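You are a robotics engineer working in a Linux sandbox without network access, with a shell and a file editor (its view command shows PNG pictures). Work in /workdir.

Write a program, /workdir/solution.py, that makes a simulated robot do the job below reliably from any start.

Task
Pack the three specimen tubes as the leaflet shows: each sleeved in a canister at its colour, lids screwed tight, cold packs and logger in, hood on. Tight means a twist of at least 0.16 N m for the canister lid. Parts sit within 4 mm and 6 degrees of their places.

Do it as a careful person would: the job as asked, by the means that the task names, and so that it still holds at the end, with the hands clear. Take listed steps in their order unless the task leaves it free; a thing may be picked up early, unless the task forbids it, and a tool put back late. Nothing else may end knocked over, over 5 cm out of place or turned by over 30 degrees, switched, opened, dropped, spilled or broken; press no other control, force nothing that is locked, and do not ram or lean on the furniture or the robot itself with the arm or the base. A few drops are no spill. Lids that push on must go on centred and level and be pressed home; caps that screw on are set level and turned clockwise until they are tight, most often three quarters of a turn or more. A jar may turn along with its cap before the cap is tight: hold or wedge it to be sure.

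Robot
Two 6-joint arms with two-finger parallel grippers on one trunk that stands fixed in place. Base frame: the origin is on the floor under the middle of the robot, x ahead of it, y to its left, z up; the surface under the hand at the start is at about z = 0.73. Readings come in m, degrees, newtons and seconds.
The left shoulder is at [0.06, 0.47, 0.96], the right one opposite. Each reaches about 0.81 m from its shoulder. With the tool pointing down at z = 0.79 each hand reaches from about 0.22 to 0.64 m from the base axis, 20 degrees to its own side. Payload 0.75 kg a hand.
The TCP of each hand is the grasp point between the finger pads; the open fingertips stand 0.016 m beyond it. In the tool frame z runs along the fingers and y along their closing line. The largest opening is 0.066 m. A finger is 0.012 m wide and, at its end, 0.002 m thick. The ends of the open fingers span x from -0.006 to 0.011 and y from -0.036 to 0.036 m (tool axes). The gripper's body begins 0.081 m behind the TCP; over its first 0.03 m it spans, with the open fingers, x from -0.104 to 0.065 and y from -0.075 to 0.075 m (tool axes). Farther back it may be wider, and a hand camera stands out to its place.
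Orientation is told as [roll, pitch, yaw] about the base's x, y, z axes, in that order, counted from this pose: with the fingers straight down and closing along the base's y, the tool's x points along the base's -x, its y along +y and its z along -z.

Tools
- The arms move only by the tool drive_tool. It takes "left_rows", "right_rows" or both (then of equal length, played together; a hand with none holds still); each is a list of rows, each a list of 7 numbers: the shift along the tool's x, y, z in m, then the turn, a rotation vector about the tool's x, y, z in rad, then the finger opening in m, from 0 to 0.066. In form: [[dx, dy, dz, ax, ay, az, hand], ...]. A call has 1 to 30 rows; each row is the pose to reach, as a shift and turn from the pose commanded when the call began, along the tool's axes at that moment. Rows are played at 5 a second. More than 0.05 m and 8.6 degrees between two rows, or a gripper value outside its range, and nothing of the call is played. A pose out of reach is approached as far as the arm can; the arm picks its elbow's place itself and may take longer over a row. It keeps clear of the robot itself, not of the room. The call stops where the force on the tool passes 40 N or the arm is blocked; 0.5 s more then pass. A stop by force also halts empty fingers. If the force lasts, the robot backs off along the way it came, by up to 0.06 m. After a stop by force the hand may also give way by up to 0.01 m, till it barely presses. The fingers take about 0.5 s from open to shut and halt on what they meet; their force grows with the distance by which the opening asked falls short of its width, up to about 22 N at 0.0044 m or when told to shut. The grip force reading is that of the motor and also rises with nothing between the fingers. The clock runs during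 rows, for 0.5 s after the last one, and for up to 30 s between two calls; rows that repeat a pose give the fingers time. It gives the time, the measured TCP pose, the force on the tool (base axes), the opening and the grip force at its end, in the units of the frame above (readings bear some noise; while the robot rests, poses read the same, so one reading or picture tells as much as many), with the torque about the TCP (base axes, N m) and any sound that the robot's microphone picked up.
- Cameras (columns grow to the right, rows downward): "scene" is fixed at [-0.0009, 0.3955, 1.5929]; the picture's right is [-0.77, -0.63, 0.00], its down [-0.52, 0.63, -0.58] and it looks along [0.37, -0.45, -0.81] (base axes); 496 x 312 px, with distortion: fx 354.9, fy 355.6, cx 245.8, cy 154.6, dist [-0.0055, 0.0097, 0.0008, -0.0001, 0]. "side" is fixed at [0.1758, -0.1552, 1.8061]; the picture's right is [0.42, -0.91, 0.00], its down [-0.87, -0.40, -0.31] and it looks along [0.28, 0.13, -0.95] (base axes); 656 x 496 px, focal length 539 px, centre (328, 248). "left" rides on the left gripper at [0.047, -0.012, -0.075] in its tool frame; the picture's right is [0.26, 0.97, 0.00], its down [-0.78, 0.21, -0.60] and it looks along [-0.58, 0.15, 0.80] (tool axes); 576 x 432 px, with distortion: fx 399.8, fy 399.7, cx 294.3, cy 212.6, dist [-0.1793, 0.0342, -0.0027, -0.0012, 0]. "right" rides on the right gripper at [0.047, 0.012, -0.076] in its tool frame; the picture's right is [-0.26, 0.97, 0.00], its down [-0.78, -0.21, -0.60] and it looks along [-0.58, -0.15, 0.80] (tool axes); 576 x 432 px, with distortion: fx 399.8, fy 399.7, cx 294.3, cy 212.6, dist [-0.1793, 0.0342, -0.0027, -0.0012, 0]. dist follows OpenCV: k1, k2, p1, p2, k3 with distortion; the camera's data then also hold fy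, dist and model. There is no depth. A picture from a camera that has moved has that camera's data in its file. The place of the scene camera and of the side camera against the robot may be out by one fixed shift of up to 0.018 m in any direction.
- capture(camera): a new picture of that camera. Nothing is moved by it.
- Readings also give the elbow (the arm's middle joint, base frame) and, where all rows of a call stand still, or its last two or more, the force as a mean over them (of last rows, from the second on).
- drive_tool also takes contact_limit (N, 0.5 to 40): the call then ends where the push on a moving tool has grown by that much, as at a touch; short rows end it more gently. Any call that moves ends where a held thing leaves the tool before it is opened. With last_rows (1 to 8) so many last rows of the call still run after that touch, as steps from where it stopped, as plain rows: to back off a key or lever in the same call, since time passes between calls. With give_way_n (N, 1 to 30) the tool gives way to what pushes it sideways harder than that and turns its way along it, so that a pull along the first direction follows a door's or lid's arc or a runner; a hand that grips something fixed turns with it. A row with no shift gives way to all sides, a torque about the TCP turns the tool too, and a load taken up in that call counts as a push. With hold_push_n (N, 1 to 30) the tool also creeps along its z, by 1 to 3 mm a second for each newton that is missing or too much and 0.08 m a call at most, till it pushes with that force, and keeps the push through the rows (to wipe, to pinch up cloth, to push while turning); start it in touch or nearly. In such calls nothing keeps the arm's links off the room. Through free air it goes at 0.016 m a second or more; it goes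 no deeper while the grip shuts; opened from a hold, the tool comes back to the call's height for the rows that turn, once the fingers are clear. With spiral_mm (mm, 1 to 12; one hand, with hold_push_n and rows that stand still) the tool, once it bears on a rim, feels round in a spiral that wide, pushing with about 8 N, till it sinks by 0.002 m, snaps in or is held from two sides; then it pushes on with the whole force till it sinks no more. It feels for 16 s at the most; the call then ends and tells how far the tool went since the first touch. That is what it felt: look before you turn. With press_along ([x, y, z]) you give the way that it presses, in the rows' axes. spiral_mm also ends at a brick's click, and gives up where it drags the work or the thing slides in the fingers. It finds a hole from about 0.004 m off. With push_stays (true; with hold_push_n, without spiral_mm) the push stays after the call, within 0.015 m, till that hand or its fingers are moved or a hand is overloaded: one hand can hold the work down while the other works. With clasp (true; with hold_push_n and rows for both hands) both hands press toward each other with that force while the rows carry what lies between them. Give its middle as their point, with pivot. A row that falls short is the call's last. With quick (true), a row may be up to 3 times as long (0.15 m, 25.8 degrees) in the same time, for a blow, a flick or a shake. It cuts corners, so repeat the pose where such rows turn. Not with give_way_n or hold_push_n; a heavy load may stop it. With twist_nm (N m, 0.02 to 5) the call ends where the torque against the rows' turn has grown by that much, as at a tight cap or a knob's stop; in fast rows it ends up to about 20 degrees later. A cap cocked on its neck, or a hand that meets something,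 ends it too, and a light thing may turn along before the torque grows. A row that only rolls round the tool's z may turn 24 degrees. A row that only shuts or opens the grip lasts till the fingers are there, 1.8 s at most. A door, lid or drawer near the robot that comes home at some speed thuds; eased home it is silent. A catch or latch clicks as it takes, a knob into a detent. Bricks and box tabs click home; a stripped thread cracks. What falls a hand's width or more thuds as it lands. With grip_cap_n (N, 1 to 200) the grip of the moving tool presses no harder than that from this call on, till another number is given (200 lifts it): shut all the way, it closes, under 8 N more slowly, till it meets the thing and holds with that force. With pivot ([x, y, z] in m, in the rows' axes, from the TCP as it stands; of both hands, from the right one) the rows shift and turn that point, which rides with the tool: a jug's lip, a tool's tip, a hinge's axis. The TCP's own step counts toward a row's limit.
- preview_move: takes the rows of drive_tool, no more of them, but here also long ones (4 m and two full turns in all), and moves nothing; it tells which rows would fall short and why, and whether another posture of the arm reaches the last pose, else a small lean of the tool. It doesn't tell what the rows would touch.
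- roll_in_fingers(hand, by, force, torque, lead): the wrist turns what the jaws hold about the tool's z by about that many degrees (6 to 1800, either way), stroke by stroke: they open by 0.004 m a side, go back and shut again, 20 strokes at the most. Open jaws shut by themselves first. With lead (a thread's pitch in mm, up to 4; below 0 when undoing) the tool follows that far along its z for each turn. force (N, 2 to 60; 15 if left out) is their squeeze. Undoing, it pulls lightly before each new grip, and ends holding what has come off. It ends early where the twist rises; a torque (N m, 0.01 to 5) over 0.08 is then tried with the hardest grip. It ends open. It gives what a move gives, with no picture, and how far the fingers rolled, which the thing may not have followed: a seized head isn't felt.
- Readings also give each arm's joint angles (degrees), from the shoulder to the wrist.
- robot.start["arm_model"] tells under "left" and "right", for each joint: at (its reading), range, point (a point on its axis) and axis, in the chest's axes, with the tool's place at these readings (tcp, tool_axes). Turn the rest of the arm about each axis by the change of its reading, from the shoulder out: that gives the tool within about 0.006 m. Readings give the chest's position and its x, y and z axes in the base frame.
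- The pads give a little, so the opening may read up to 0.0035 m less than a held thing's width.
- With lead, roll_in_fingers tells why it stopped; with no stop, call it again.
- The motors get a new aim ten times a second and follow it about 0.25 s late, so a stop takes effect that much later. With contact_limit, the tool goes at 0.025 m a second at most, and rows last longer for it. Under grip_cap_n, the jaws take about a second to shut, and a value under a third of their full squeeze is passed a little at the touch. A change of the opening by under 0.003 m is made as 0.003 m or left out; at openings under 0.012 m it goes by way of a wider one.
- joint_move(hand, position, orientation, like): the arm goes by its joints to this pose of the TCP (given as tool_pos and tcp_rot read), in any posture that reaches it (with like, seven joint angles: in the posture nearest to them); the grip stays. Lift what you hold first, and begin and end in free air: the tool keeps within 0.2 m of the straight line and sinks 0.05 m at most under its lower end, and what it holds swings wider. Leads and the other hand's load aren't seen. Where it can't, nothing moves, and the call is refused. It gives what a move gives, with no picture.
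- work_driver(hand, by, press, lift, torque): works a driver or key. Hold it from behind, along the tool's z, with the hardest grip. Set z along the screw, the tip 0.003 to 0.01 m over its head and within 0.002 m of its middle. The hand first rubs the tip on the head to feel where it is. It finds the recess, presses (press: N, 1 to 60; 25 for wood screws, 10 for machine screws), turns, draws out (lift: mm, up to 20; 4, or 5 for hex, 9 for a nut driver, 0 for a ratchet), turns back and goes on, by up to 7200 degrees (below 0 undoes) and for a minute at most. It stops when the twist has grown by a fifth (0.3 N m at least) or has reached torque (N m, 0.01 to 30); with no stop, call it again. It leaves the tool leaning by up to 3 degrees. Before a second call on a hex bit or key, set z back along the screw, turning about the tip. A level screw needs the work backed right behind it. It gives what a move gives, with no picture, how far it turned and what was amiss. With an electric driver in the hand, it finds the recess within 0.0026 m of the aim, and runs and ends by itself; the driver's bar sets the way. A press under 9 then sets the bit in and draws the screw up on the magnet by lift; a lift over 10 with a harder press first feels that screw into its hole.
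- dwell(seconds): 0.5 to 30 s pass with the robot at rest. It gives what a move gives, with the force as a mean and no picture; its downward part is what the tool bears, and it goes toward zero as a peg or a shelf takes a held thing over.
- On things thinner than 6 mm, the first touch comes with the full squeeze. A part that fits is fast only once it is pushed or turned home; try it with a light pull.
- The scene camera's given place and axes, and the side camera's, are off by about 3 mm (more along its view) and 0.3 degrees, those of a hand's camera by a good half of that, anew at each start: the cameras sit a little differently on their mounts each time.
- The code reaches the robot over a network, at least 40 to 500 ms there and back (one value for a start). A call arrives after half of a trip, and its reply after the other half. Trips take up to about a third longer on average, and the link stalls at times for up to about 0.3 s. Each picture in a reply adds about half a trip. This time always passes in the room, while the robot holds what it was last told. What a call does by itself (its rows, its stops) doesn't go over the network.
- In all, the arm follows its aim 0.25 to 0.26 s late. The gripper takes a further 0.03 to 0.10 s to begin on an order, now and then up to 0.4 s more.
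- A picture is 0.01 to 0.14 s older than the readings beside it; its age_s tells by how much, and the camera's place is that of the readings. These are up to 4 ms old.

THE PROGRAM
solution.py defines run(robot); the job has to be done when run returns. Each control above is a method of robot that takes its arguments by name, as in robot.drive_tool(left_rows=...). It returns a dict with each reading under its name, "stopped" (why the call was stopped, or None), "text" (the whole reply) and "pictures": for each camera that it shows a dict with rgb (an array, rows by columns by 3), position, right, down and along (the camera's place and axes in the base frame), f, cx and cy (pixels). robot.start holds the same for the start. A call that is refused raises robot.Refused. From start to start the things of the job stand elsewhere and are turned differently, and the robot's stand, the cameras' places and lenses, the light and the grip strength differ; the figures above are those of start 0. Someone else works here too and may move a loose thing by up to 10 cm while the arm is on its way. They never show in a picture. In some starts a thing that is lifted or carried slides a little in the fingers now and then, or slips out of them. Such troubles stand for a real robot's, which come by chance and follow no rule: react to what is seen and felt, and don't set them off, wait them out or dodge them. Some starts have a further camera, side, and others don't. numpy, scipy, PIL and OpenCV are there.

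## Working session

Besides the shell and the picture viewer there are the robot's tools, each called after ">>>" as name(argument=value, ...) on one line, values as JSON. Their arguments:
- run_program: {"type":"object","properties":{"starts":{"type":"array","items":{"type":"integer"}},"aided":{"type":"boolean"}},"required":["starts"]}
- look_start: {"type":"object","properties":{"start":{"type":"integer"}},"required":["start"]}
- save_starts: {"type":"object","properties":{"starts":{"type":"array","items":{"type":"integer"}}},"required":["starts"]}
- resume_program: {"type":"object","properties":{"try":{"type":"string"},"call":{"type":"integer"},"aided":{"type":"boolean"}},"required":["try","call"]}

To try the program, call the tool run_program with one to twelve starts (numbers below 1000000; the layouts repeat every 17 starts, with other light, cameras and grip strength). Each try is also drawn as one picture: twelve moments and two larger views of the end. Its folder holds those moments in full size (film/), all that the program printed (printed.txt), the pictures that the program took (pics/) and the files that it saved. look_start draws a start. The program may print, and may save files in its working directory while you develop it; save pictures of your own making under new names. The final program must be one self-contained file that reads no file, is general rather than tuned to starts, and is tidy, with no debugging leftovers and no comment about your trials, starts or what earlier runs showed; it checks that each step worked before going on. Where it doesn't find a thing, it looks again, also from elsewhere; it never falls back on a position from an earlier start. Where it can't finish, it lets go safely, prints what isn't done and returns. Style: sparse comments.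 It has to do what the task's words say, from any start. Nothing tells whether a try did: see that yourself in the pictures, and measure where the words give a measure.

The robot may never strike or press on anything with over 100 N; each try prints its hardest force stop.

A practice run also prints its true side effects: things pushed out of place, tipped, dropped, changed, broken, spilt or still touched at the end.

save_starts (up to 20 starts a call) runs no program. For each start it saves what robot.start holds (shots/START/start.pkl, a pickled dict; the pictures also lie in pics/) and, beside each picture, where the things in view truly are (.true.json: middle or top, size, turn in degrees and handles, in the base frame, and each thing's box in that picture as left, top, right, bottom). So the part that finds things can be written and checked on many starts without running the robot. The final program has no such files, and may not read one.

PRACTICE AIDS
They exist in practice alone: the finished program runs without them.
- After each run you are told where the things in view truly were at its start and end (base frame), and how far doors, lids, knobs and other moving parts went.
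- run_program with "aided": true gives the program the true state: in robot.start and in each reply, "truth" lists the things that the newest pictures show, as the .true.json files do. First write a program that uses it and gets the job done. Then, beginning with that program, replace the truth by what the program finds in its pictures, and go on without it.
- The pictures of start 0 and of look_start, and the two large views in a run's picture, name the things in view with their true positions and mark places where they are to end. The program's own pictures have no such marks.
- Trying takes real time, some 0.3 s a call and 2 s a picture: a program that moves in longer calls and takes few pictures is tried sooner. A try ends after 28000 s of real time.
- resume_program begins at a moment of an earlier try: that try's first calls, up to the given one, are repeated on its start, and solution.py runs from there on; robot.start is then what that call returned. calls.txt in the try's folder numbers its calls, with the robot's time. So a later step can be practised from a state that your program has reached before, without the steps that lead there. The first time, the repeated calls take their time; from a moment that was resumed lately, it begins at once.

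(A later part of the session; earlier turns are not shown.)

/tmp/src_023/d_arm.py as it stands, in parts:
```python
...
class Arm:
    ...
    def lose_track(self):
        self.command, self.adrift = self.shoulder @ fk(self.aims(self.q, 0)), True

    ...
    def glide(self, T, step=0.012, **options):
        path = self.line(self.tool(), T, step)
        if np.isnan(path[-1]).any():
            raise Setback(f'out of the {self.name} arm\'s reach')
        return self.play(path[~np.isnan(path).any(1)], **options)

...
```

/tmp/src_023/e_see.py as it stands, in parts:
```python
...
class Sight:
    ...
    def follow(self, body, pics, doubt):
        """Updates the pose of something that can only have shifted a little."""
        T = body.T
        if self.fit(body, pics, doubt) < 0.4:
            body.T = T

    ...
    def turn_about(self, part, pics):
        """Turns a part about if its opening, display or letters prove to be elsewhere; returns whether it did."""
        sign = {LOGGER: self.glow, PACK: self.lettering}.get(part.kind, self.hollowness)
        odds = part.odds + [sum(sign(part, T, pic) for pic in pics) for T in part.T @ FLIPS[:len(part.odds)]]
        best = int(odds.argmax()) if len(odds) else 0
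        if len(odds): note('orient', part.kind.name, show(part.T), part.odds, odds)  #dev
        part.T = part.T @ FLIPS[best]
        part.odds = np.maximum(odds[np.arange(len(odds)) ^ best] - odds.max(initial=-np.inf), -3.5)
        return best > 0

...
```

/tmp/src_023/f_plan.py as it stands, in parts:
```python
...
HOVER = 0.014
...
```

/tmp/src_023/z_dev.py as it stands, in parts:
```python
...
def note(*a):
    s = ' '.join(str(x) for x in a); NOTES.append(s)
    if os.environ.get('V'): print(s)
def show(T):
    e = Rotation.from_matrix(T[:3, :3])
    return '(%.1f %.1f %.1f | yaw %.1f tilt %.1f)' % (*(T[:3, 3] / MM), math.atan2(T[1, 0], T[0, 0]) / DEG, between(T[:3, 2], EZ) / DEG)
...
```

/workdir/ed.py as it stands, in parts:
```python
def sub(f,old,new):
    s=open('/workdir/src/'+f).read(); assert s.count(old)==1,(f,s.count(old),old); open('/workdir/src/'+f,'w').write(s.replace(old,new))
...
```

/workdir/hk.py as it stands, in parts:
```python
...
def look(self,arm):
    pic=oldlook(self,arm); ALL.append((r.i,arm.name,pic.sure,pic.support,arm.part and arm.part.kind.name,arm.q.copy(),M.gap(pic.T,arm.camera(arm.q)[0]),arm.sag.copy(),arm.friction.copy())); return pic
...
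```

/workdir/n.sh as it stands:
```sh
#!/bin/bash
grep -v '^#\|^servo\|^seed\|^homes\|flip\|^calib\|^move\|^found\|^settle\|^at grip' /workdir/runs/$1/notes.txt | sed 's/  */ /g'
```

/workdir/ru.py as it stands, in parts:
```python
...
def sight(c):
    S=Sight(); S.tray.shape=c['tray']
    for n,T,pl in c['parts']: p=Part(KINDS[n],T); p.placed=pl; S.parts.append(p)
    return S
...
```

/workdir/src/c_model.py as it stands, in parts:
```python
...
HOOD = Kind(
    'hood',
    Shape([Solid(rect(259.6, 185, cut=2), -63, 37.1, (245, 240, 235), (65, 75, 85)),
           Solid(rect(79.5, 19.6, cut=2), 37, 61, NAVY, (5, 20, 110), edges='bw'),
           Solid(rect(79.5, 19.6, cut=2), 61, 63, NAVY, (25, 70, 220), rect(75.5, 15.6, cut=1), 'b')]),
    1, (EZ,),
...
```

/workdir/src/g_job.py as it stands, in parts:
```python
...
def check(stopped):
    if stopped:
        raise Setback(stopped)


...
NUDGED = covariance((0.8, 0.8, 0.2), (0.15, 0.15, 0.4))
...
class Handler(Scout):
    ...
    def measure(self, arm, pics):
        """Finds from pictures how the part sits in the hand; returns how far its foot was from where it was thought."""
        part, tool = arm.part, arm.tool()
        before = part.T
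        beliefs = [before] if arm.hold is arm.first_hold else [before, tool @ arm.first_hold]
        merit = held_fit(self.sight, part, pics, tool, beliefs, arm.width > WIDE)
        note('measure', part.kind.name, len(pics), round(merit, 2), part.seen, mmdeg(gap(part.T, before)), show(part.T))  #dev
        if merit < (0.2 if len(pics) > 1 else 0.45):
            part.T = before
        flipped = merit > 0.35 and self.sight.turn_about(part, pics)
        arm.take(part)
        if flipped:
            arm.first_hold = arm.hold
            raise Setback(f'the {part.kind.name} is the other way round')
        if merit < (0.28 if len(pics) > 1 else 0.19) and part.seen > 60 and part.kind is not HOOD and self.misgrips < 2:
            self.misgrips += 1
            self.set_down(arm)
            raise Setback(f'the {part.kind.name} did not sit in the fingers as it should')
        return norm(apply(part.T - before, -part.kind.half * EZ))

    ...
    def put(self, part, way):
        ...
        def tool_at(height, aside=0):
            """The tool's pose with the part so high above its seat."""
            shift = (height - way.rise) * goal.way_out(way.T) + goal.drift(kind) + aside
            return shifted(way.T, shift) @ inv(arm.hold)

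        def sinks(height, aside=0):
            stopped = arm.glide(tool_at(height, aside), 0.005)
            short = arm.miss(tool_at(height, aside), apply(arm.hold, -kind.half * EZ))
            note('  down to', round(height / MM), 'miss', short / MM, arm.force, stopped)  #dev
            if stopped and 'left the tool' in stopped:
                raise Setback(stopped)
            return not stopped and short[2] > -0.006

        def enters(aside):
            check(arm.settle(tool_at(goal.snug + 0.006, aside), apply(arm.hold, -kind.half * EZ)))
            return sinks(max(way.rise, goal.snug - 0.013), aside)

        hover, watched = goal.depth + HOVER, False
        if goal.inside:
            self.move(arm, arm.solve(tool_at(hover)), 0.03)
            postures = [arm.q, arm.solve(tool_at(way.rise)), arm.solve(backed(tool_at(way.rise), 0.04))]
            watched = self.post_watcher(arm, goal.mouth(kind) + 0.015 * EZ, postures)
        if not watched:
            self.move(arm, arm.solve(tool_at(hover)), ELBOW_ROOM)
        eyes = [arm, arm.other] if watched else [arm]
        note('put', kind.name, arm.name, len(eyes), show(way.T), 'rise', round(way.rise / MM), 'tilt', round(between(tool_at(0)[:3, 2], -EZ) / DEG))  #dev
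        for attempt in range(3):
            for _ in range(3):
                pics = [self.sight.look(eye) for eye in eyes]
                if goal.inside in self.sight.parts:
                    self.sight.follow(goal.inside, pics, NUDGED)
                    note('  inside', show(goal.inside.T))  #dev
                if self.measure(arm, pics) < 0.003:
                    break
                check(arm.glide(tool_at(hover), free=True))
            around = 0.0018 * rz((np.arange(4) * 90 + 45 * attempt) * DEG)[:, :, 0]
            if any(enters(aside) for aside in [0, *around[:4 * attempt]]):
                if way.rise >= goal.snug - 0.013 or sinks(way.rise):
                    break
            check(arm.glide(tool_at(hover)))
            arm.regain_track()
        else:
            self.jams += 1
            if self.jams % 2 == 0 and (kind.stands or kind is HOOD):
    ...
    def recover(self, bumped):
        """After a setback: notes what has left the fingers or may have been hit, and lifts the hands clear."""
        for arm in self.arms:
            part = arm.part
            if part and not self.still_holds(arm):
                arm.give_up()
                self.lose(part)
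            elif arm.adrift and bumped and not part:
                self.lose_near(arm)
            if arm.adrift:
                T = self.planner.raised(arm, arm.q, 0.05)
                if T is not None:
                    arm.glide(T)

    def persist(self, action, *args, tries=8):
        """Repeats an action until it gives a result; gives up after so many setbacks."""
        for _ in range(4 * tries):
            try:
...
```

```bash
cd /workdir && grep -n "^HOVER\|HOVER =" src/*.py; cat > /tmp/e1.py <<'EOF'
from ed import *
sub('g_job.py',"""        if merit < (0.2 if len(pics) > 1 else 0.45):
""","""        if merit < (0.2 if len(pics) > 1 else 0.3 if part.seen > 300 else 0.45):
""")
sub('g_job.py',"""            return sinks(max(way.rise, goal.snug - 0.013), aside)

""","""            return sinks(max(way.rise, goal.snug - 0.013), aside) or not goal.inside

        def line_up(height):
            for _ in range(3):
                pics = [self.sight.look(eye) for eye in eyes]
                if goal.inside in self.sight.parts:
                    self.sight.follow(goal.inside, pics, NUDGED)
                    note('  inside', show(goal.inside.T))  #dev
                # The hood hides the bench from the hand that bears it, so that camera's place is in doubt.
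                if self.measure(arm, pics[-1:] if kind is HOOD and pics[-1].sure else pics) < 0.003:
                    break
                check(arm.glide(tool_at(height), free=True))

""")
sub('g_job.py',"""            for _ in range(3):
                pics = [self.sight.look(eye) for eye in eyes]
                if goal.inside in self.sight.parts:
                    self.sight.follow(goal.inside, pics, NUDGED)
                    note('  inside', show(goal.inside.T))  #dev
                if self.measure(arm, pics) < 0.003:
                    break
                check(arm.glide(tool_at(hover), free=True))
            around = 0.0018""","""            line_up(hover)
            if kind is HOOD and watched:
                check(arm.glide(tool_at(goal.snug + HOVER), 0.008, free=True))
                line_up(goal.snug + HOVER)
            around = 0.0018""")
sub('g_job.py',"""                if T is not None:
                    arm.glide(T)

    def persist""","""                if T is not None:
                    arm.glide(T)
            elif bumped and arm.part:
                arm.lose_track()

    def persist""")
EOF
PYTHONPATH=. python /tmp/e1.py; sed -n '/^class Goal/,/^class [A-Z]/p' src/f_plan.py | head -80; grep -n "Goal(" src/*.py
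```

```text
src/f_plan.py:5:HOVER = 0.014
class Goal:
    """Where a part is to sit: on the mat, or sunk by depth into the tray or another part.

    It is guided over the last stretch, snug, and may be let go up to drop above its seat.
    """

    def __init__(self, T, depth=0.0, drop=0.0, inside=None, lean=False, snug=None):
        self.T, self.depth, self.drop, self.inside, self.lean = T, depth, drop, inside, lean
        self.snug = depth if snug is None else snug
        self.anchor = inside and inside.T

    def mouth(self, kind):
        return apply(self.T, (self.snug - kind.half) * EZ)

    def drift(self, kind):
        """How far the mouth of the hole has moved since the goal was set."""
        if not self.inside:
            return np.zeros(3)
        return (apply(self.inside.T @ inv(self.anchor), self.mouth(kind)) - self.mouth(kind)) * (1, 1, 0)

    def seated(self, part):
        """The seated pose that is nearest to the part's own."""
        poses = self.T @ part.kind.turns
        return shifted(poses[np.argmax(poses[:, :3, 0] @ part.T[:3, 0])], self.drift(part.kind))

    def offset(self, part):
        """How far a part is beside and above its seat, and its angle to it."""
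        d = gap(part.T, self.seated(part))
        angle = between(part.T[:3, 2], EZ) if part.kind.round else norm(d[3:])
        return norm(d[:2]), d[2], angle

    def holds(self, part):
        beside, above, angle = self.offset(part)
        return beside < 4 * MM and abs(above) < 3 * MM and angle < 5.5 * DEG

    def way_out(self, T):
        return T[..., :3, 2] if self.lean else EZ

    def variants(self, kind):
        """Poses at which the part may be let go, how far above its seat they are and what that costs."""
        found = [(self.T, 0.0, 0.0)]
        for angle in (-3, -5, -7, -9, -11, -13, 3, 5, 7, 9, 11, 13) * self.lean:
            rise = self.depth - min(0.02, 0.005 + 0.0013 / math.tan(abs(angle) * DEG))
            mouth = apply(self.T, (self.depth - kind.half - 0.008) * EZ)
            T = turned(shifted(self.T, rise * EZ), mouth, rot(self.T[:3, 0] * angle * DEG))
            found.append((T, rise, 2 + abs(angle) / 2))
        poses, rises, costs = (np.repeat(column, len(kind.turns), 0) for column in map(np.array, zip(*found)))
        return poses @ np.tile(kind.turns, (len(found), 1, 1)), rises, costs


class Way:
src/f_plan.py:192:        return Goal(part.T, rises[np.argmax(room > 0.006)] - 0.004)
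src/f_plan.py:204:                    yield Goal(pose(np.r_[xy[k], MAT_TOP * MM + part.kind.half], rz(yaw)))
src/g_job.py:661:        goal = Goal(seat(canister.at[:2] / MM, LID, LID_SET), 0.042, 0.0, canister, snug=0.009)
src/g_job.py:689:            goal = Goal(seat(place, CANISTER, TRAY_FLOOR), 0.035, 0.012, self.sight.tray)
src/g_job.py:694:            goal = Goal(seat(canister.at[:2] / MM, SLEEVE, SLEEVE_SEAT), 0.063, 0.02, canister)
src/g_job.py:699:            self.bring(TUBES[colour], Goal(seat(sleeve.at[:2] / MM, TUBES[colour], TUBE_SEAT), 0.07, 0.02, sleeve))
src/g_job.py:707:            goal = Goal(seat(place, PACK, TRAY_FLOOR, ACROSS), 0.035, 0.024, self.sight.tray, lean=True)
src/g_job.py:711:        self.bring(LOGGER, Goal(seat(LOGGER_SLOT, LOGGER, TRAY_FLOOR, ACROSS), 0.035, 0.02, self.sight.tray))
src/g_job.py:714:        self.bring(HOOD, Goal(seat((0, 0), HOOD, LEDGE, ACROSS.T), 0.09, 0.0, self.sight.tray, snug=0.015))
```

```bash
cd /workdir && ./n.sh 023_start84 | sed -n '/STEP hood on/,$p' | cut -c1-170 | head -70
```

```text
STEP hood on
plan hood 3.2 goal
pick hood right 0.67 153 [ 1.1 0. 0.9 0.2 0.1 -0.4] (41.1 -294.7 71.8 | yaw 89.7 tilt 0.4) tilt 57
grasp hood 19.4
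measure hood 1 0.45 133 [ 0.3 1. 1.2 0.5 -0.1 0.1] (41.7 -295.7 92.7 | yaw 89.5 tilt 0.9)
plan hood 1.4 held goal
put hood right 2 (0.0 0.0 107.0 | yaw 90.0 tilt 0.0) rise 0 tilt 57
measure hood 2 0.56 391 [-0.3 0.5 0.8 0.3 -0.9 2.3] (1.6 -0.9 213.4 | yaw 92.0 tilt 1.0)
 down to 2 miss [-2.97 -4.03 -9.82] [4.3 2.3 2.7] None
measure hood 2 0.55 377 [-0.2 -0.1 0.1 -0.2 0.2 0.6] (0.4 -1.7 213.0 | yaw 90.6 tilt 0.2)
 down to 2 miss [ -1.69 -3.26 -11.47] [-8.8 -2.7 0.4] None
 down to 2 miss [-1.27 -4.5 -9.44] [1.7 0.6 0.9] None
 down to 2 miss [-2.89 -2.86 -9.88] [1. 1.6 1. ] None
 down to 2 miss [ -3.5 -3.23 -10.04] [ 0.2 -0.3 2.1] None
 down to 2 miss [-1.77 -3.01 -9.83] [-5.8 -2.1 -0.4] None
measure hood 2 0.56 381 [-0.3 0.1 0.1 0.5 0.1 0.5] (1.4 -0.4 216.7 | yaw 90.2 tilt 0.8)
 down to 2 miss [-2.11 -4.8 -9.71] [7.9 4.7 4.6] None
 down to 2 miss [ -2.33 -3.58 -10.14] [-0.3 -0.2 2.8] None
 down to 2 miss [ -3.24 -2.85 -10.32] [2.2 1.7 1.4] None
 down to 2 miss [ -1.54 -2.36 -10.58] [-8.1 -4.7 -0.9] None
 down to 2 miss [-1.78 -2.44 -9.81] [-4.6 -2.3 1.9] None
SETBACK the hood does not go in 
plan hood 1.4 held goal
put hood right 2 (0.0 0.0 107.0 | yaw 90.0 tilt 0.0) rise 0 tilt 56
measure hood 2 0.53 379 [0.2 0.3 0.3 0.2 0.5 0.1] (0.1 -1.4 212.0 | yaw 90.2 tilt 0.6)
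 down to 2 miss [-1.94 -3.17 -9.48] [-0.8 -1.7 2.5] None
measure hood 2 0.53 393 [ 0.1 0.1 -0.1 0.1 -0.2 0. ] (-0.7 -2.0 212.4 | yaw 90.1 tilt 0.4)
 down to 2 miss [ -2.61 -2.36 -10.61] [-0.1 -0.5 2.6] None
 down to 2 miss [ -1.53 -3.41 -10.03] [2.7 1.6 0.4] None
 down to 2 miss [-3.54 -3.06 -9.12] [3.6 1.9 1.3] None
 down to 2 miss [-3.04 -3.23 -9.62] [-0.4 -1.1 1.3] None
 down to 2 miss [-2.06 -3.55 -8.49] [7. 3.8 4.3] None
measure hood 2 0.54 391 [-0.1 0.2 0.1 0.2 0.2 0.3] (-0.7 0.0 216.1 | yaw 90.3 tilt 0.4)
 down to 2 miss [-1.84 -2.81 -9.4 ] [-5.3 -2.2 0.8] None
 down to 2 miss [-1.93 -2.69 -9.63] [3.2 1.7 2.2] None
 down to 2 miss [ -2.73 -2.55 -10.11] [4.7 1.9 2.4] None
 down to 2 miss [ -2.21 -3.39 -10.29] [-3.9 -2. 1.1] None
 down to 2 miss [ -1.33 -3.41 -10.09] [-2.6 -1.4 2.1] None
lose hood (-171.8 202.3 79.3 | yaw 45.6 tilt 0.6)
SETBACK the hood does not go in 
below hood [np.float64(0.66), np.float64(0.67)]
plan hood 3.0 goal
pick hood right 0.76 144 [ 1.9 1.4 0.2 0.5 -0.5 -0.1] (-170.7 201.9 72.2 | yaw 41.9 tilt 0.2) tilt 54
grasp hood 19.4
measure hood 1 0.55 119 [ 7.6 2.9 2.5 0.6 -2.9 -0.3] (-166.1 204.7 94.8 | yaw 42.1 tilt 2.8)
plan hood 2.4 held goal
put hood right 2 (0.0 0.0 107.0 | yaw 90.0 tilt 0.0) rise 0 tilt 51
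measure hood 2 0.54 392 [-3.2 -6.8 -1. -1.7 0.3 1.8] (-2.0 -7.3 209.3 | yaw 92.0 tilt 2.0)
measure hood 2 0.55 398 [ 0.2 -0.2 0.3 0.1 -0. -0.1] (-2.1 -2.4 205.3 | yaw 90.0 tilt 0.7)
 down to 2 miss [-1.25 -0.82 -0.86] [ 0. 0. -1.2] None
 down to 0 miss [-1.44 -1.37 -2.67] [ 4.3 2.2 -1.4] None
left hood 0.71 418 [ 1.3 0.5 0.2 0.5 -0.8 0. ]
```

```bash
cd /workdir && for r in runs/022_start* runs/023_start*; do grep -H "other way round" $r/notes.txt; done; ./n.sh 023_start82 | grep -n "orient lid\|SETBACK\|^pick lid\|^put lid\|inspect lid\|^plan lid" | cut -c1-170 | head -70
```

```text
runs/022_start74/notes.txt:SETBACK the lid is the other way round 
runs/022_start74/notes.txt:SETBACK the lid is the other way round 
runs/023_start82/notes.txt:SETBACK the lid is the other way round 
runs/023_start82/notes.txt:SETBACK the lid is the other way round 
6:orient lid (-135.1 289.8 33.0 | yaw -1.0 tilt 0.1) [0. 0.] [ 0. -1.89]
7:orient lid (-179.3 163.1 33.1 | yaw -0.9 tilt 0.1) [0. 0.] [ 0. -1.08]
8:orient lid (-138.5 435.9 31.1 | yaw -0.3 tilt 15.4) [0. 0.] [ 0. -0.65]
139:plan lid 0.5 goal
140:pick lid right 0.67 138 [ 1.2 0.5 -0.5 0.3 0.2 0. ] (-178.1 163.6 32.6 | yaw -0.9 tilt 0.4) tilt 28
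143:orient lid (-177.4 164.2 52.8 | yaw -1.0 tilt 0.6) [ 0. -1.08] [ 0. -1.47]
144:plan lid 0.3 held goal
145:put lid right 2 (0.5 -77.0 106.8 | yaw -30.0 tilt 0.0) rise 0 tilt 29
148:orient lid (-0.2 -78.3 163.5 | yaw -29.8 tilt 0.1) [ 0. -1.47] [ 0. -1.07]
159:plan lid 1.3 goal
160:pick lid left 0.75 134 [ 0.3 -0.1 -1. 0.4 -0.1 -0. ] (-134.8 289.7 32.0 | yaw -1.1 tilt 0.5) tilt 28
163:orient lid (-133.6 287.4 53.6 | yaw -1.3 tilt 1.0) [ 0. -1.89] [ 0. -1.67]
164:plan lid 0.3 held goal
165:put lid left 2 (-0.2 -0.5 106.8 | yaw -60.0 tilt 0.0) rise 0 tilt 29
168:orient lid (1.0 -1.0 166.0 | yaw -59.8 tilt 0.1) [ 0. -1.67] [ 0. -2.18]
181:plan lid 0.2 goal
182:pick lid left 0.72 117 [ 0.7 -0.4 -1. -0.6 0.1 -0.7] (-137.8 435.5 30.1 | yaw -1.0 tilt 16.0) tilt 5
185:orient lid (-139.7 436.1 49.6 | yaw -1.2 tilt 15.5) [ 0. -0.65] [0. 0.03]
186:SETBACK the lid is the other way round 
187:plan lid 6.1 held meet
189:orient lid (-199.3 75.5 240.6 | yaw -64.6 tilt 90.5) [ 0. -0.03] [0.56 1.1 ]
190:SETBACK the lid is the other way round 
191:plan lid 0.1 held goal
192:put lid left 2 (0.8 78.8 106.8 | yaw -90.0 tilt 0.0) rise 0 tilt 13
195:orient lid (2.5 79.0 164.7 | yaw -89.9 tilt 0.7) [ 0. -0.54] [ 0. -0.68]
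227:SETBACK stopped in row 11 (right hand): the force on the tool passed its limit at 40 N (the readings are from after the stop); the commanded pose is now the measured 
229:SETBACK the left hand is off its course 
```

```bash
cd /workdir && cat > /tmp/e2.py <<'EOF'
from ed import *
sub('e_see.py',"best = int(odds.argmax()) if len(odds) else 0","best = int(odds.argmax()) if len(odds) and odds.max() > odds[0] + 0.3 else 0")
EOF
PYTHONPATH=. python /tmp/e2.py; python build.py; diff -r src /tmp/src_023; rm -rf /tmp/src_024; cp -r src /tmp/src_024; cat dry.py | head -30; python -m pyflakes solution.py 2>&1 | head
```

```text
2842 lines
diff -r src/e_see.py /tmp/src_023/e_see.py
301c301
<         best = int(odds.argmax()) if len(odds) and odds.max() > odds[0] + 0.3 else 0
---
>         best = int(odds.argmax()) if len(odds) else 0
diff -r src/g_job.py /tmp/src_023/g_job.py
246c246
<         if merit < (0.2 if len(pics) > 1 else 0.3 if part.seen > 300 else 0.45):
---
>         if merit < (0.2 if len(pics) > 1 else 0.45):
389,400c389
<             return sinks(max(way.rise, goal.snug - 0.013), aside) or not goal.inside
< 
<         def line_up(height):
<             for _ in range(3):
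<                 pics = [self.sight.look(eye) for eye in eyes]
<                 if goal.inside in self.sight.parts:
<                     self.sight.follow(goal.inside, pics, NUDGED)
<                     note('  inside', show(goal.inside.T))  #dev
<                 # The hood hides the bench from the hand that bears it, so that camera's place is in doubt.
<                 if self.measure(arm, pics[-1:] if kind is HOOD and pics[-1].sure else pics) < 0.003:
<                     break
<                 check(arm.glide(tool_at(height), free=True))
---
>             return sinks(max(way.rise, goal.snug - 0.013), aside)
412,415c401,408
<             line_up(hover)
<             if kind is HOOD and watched:
<                 check(arm.glide(tool_at(goal.snug + HOVER), 0.008, free=True))
<                 line_up(goal.snug + HOVER)
---
>             for _ in range(3):
>                 pics = [self.sight.look(eye) for eye in eyes]
>                 if goal.inside in self.sight.parts:
>                     self.sight.follow(goal.inside, pics, NUDGED)
>                     note('  inside', show(goal.inside.T))  #dev
>                 if self.measure(arm, pics) < 0.003:
>                     break
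>                 check(arm.glide(tool_at(hover), free=True))
512,513d504
<             elif bumped and arm.part:
<                 arm.lose_track()
# planner dry run on true layouts with ideal kinematics
import build,dev,sys,time; exec(build.source())
class R: pass
def world(s):
    r=R(); r.start=dev.start(s); o=dev.off(s)+[.455,-.07,.73]; W=pose(o); S=Sight(); A=[Arm(r,h,W) for h in('left','right')]; A[0].other,A[1].other=A[1],A[0]
    for a in A: a.q=a.home
    K={'square':CANISTER,'sleeve':SLEEVE,'lid':LID,'pack':PACK,'logger':LOGGER,'hood':HOOD,**TUBES}
    for t in dev.truth(s):
        k=[K[w] for w in t['name'].split() if w in K][-1] if 'lid' not in t['name'] else LID
        T=pose(np.array(t['centre'])-o,rz(t['yaw']*DEG)@(rx(90*DEG) if t['tilt']>60 else EYE)); 
        if t['tilt']>60 and k is SLEEVE: T=pose(T[:3,3],rx(-90*DEG))
        S.parts.append(Part(k,T))
    for y in(.29,.2): S.parts.append(Part(LID,pose((-.135,y,.033))))
    return S,A
def goals(S):
    t=S.tray
    for p in POCKETS[::-1]: yield CANISTER,Goal(seat(p,CANISTER,24),.035,.012,t)
    for p in POCKETS[::-1]: yield SLEEVE,Goal(seat(p,SLEEVE,28),.063,.02,t)
    for p,c in list(zip(POCKETS,COLOURS))[::-1]: yield TUBES[c],Goal(seat(p,TUBES[c],34),.07,.02,t)
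    for p in POCKETS[::-1]: yield LID,Goal(seat(p,LID,77),.047,0,t)
    for p in sorted(SLOTS,key=lambda p:(-p[1],-p[0])): yield PACK,Goal(seat(p,PACK,24,ACROSS),.035,.024,t,lean=True)
    yield LOGGER,Goal(seat(LOGGER_SLOT,LOGGER,24,ACROSS),.035,.02,t)
    yield HOOD,Goal(seat((0,0),HOOD,44,ACROSS),.09,0,t)
for s in map(int,sys.argv[1:]) if __name__=='__main__' else ():
    S,A=world(s); P=Planner(S,A); P.unseen=[]; t0=time.time(); out=[]
    for kind,goal in goals(S):
        c=sorted([p for p in S.parts if p.kind is kind and not p.placed],key=lambda p:(abs(p.T[2,2])>.5 if kind is PACK else 0,abs(p.at[1]))); t=time.time()
        part=c[0]; txt=''
        d=lambda w:'%s%d'%(w.arm.name[0].upper(),between((w.T@w.grip)[:3,2],-EZ)/DEG)
        for leg in range(7):
python3.13: No module named pyflakes
```

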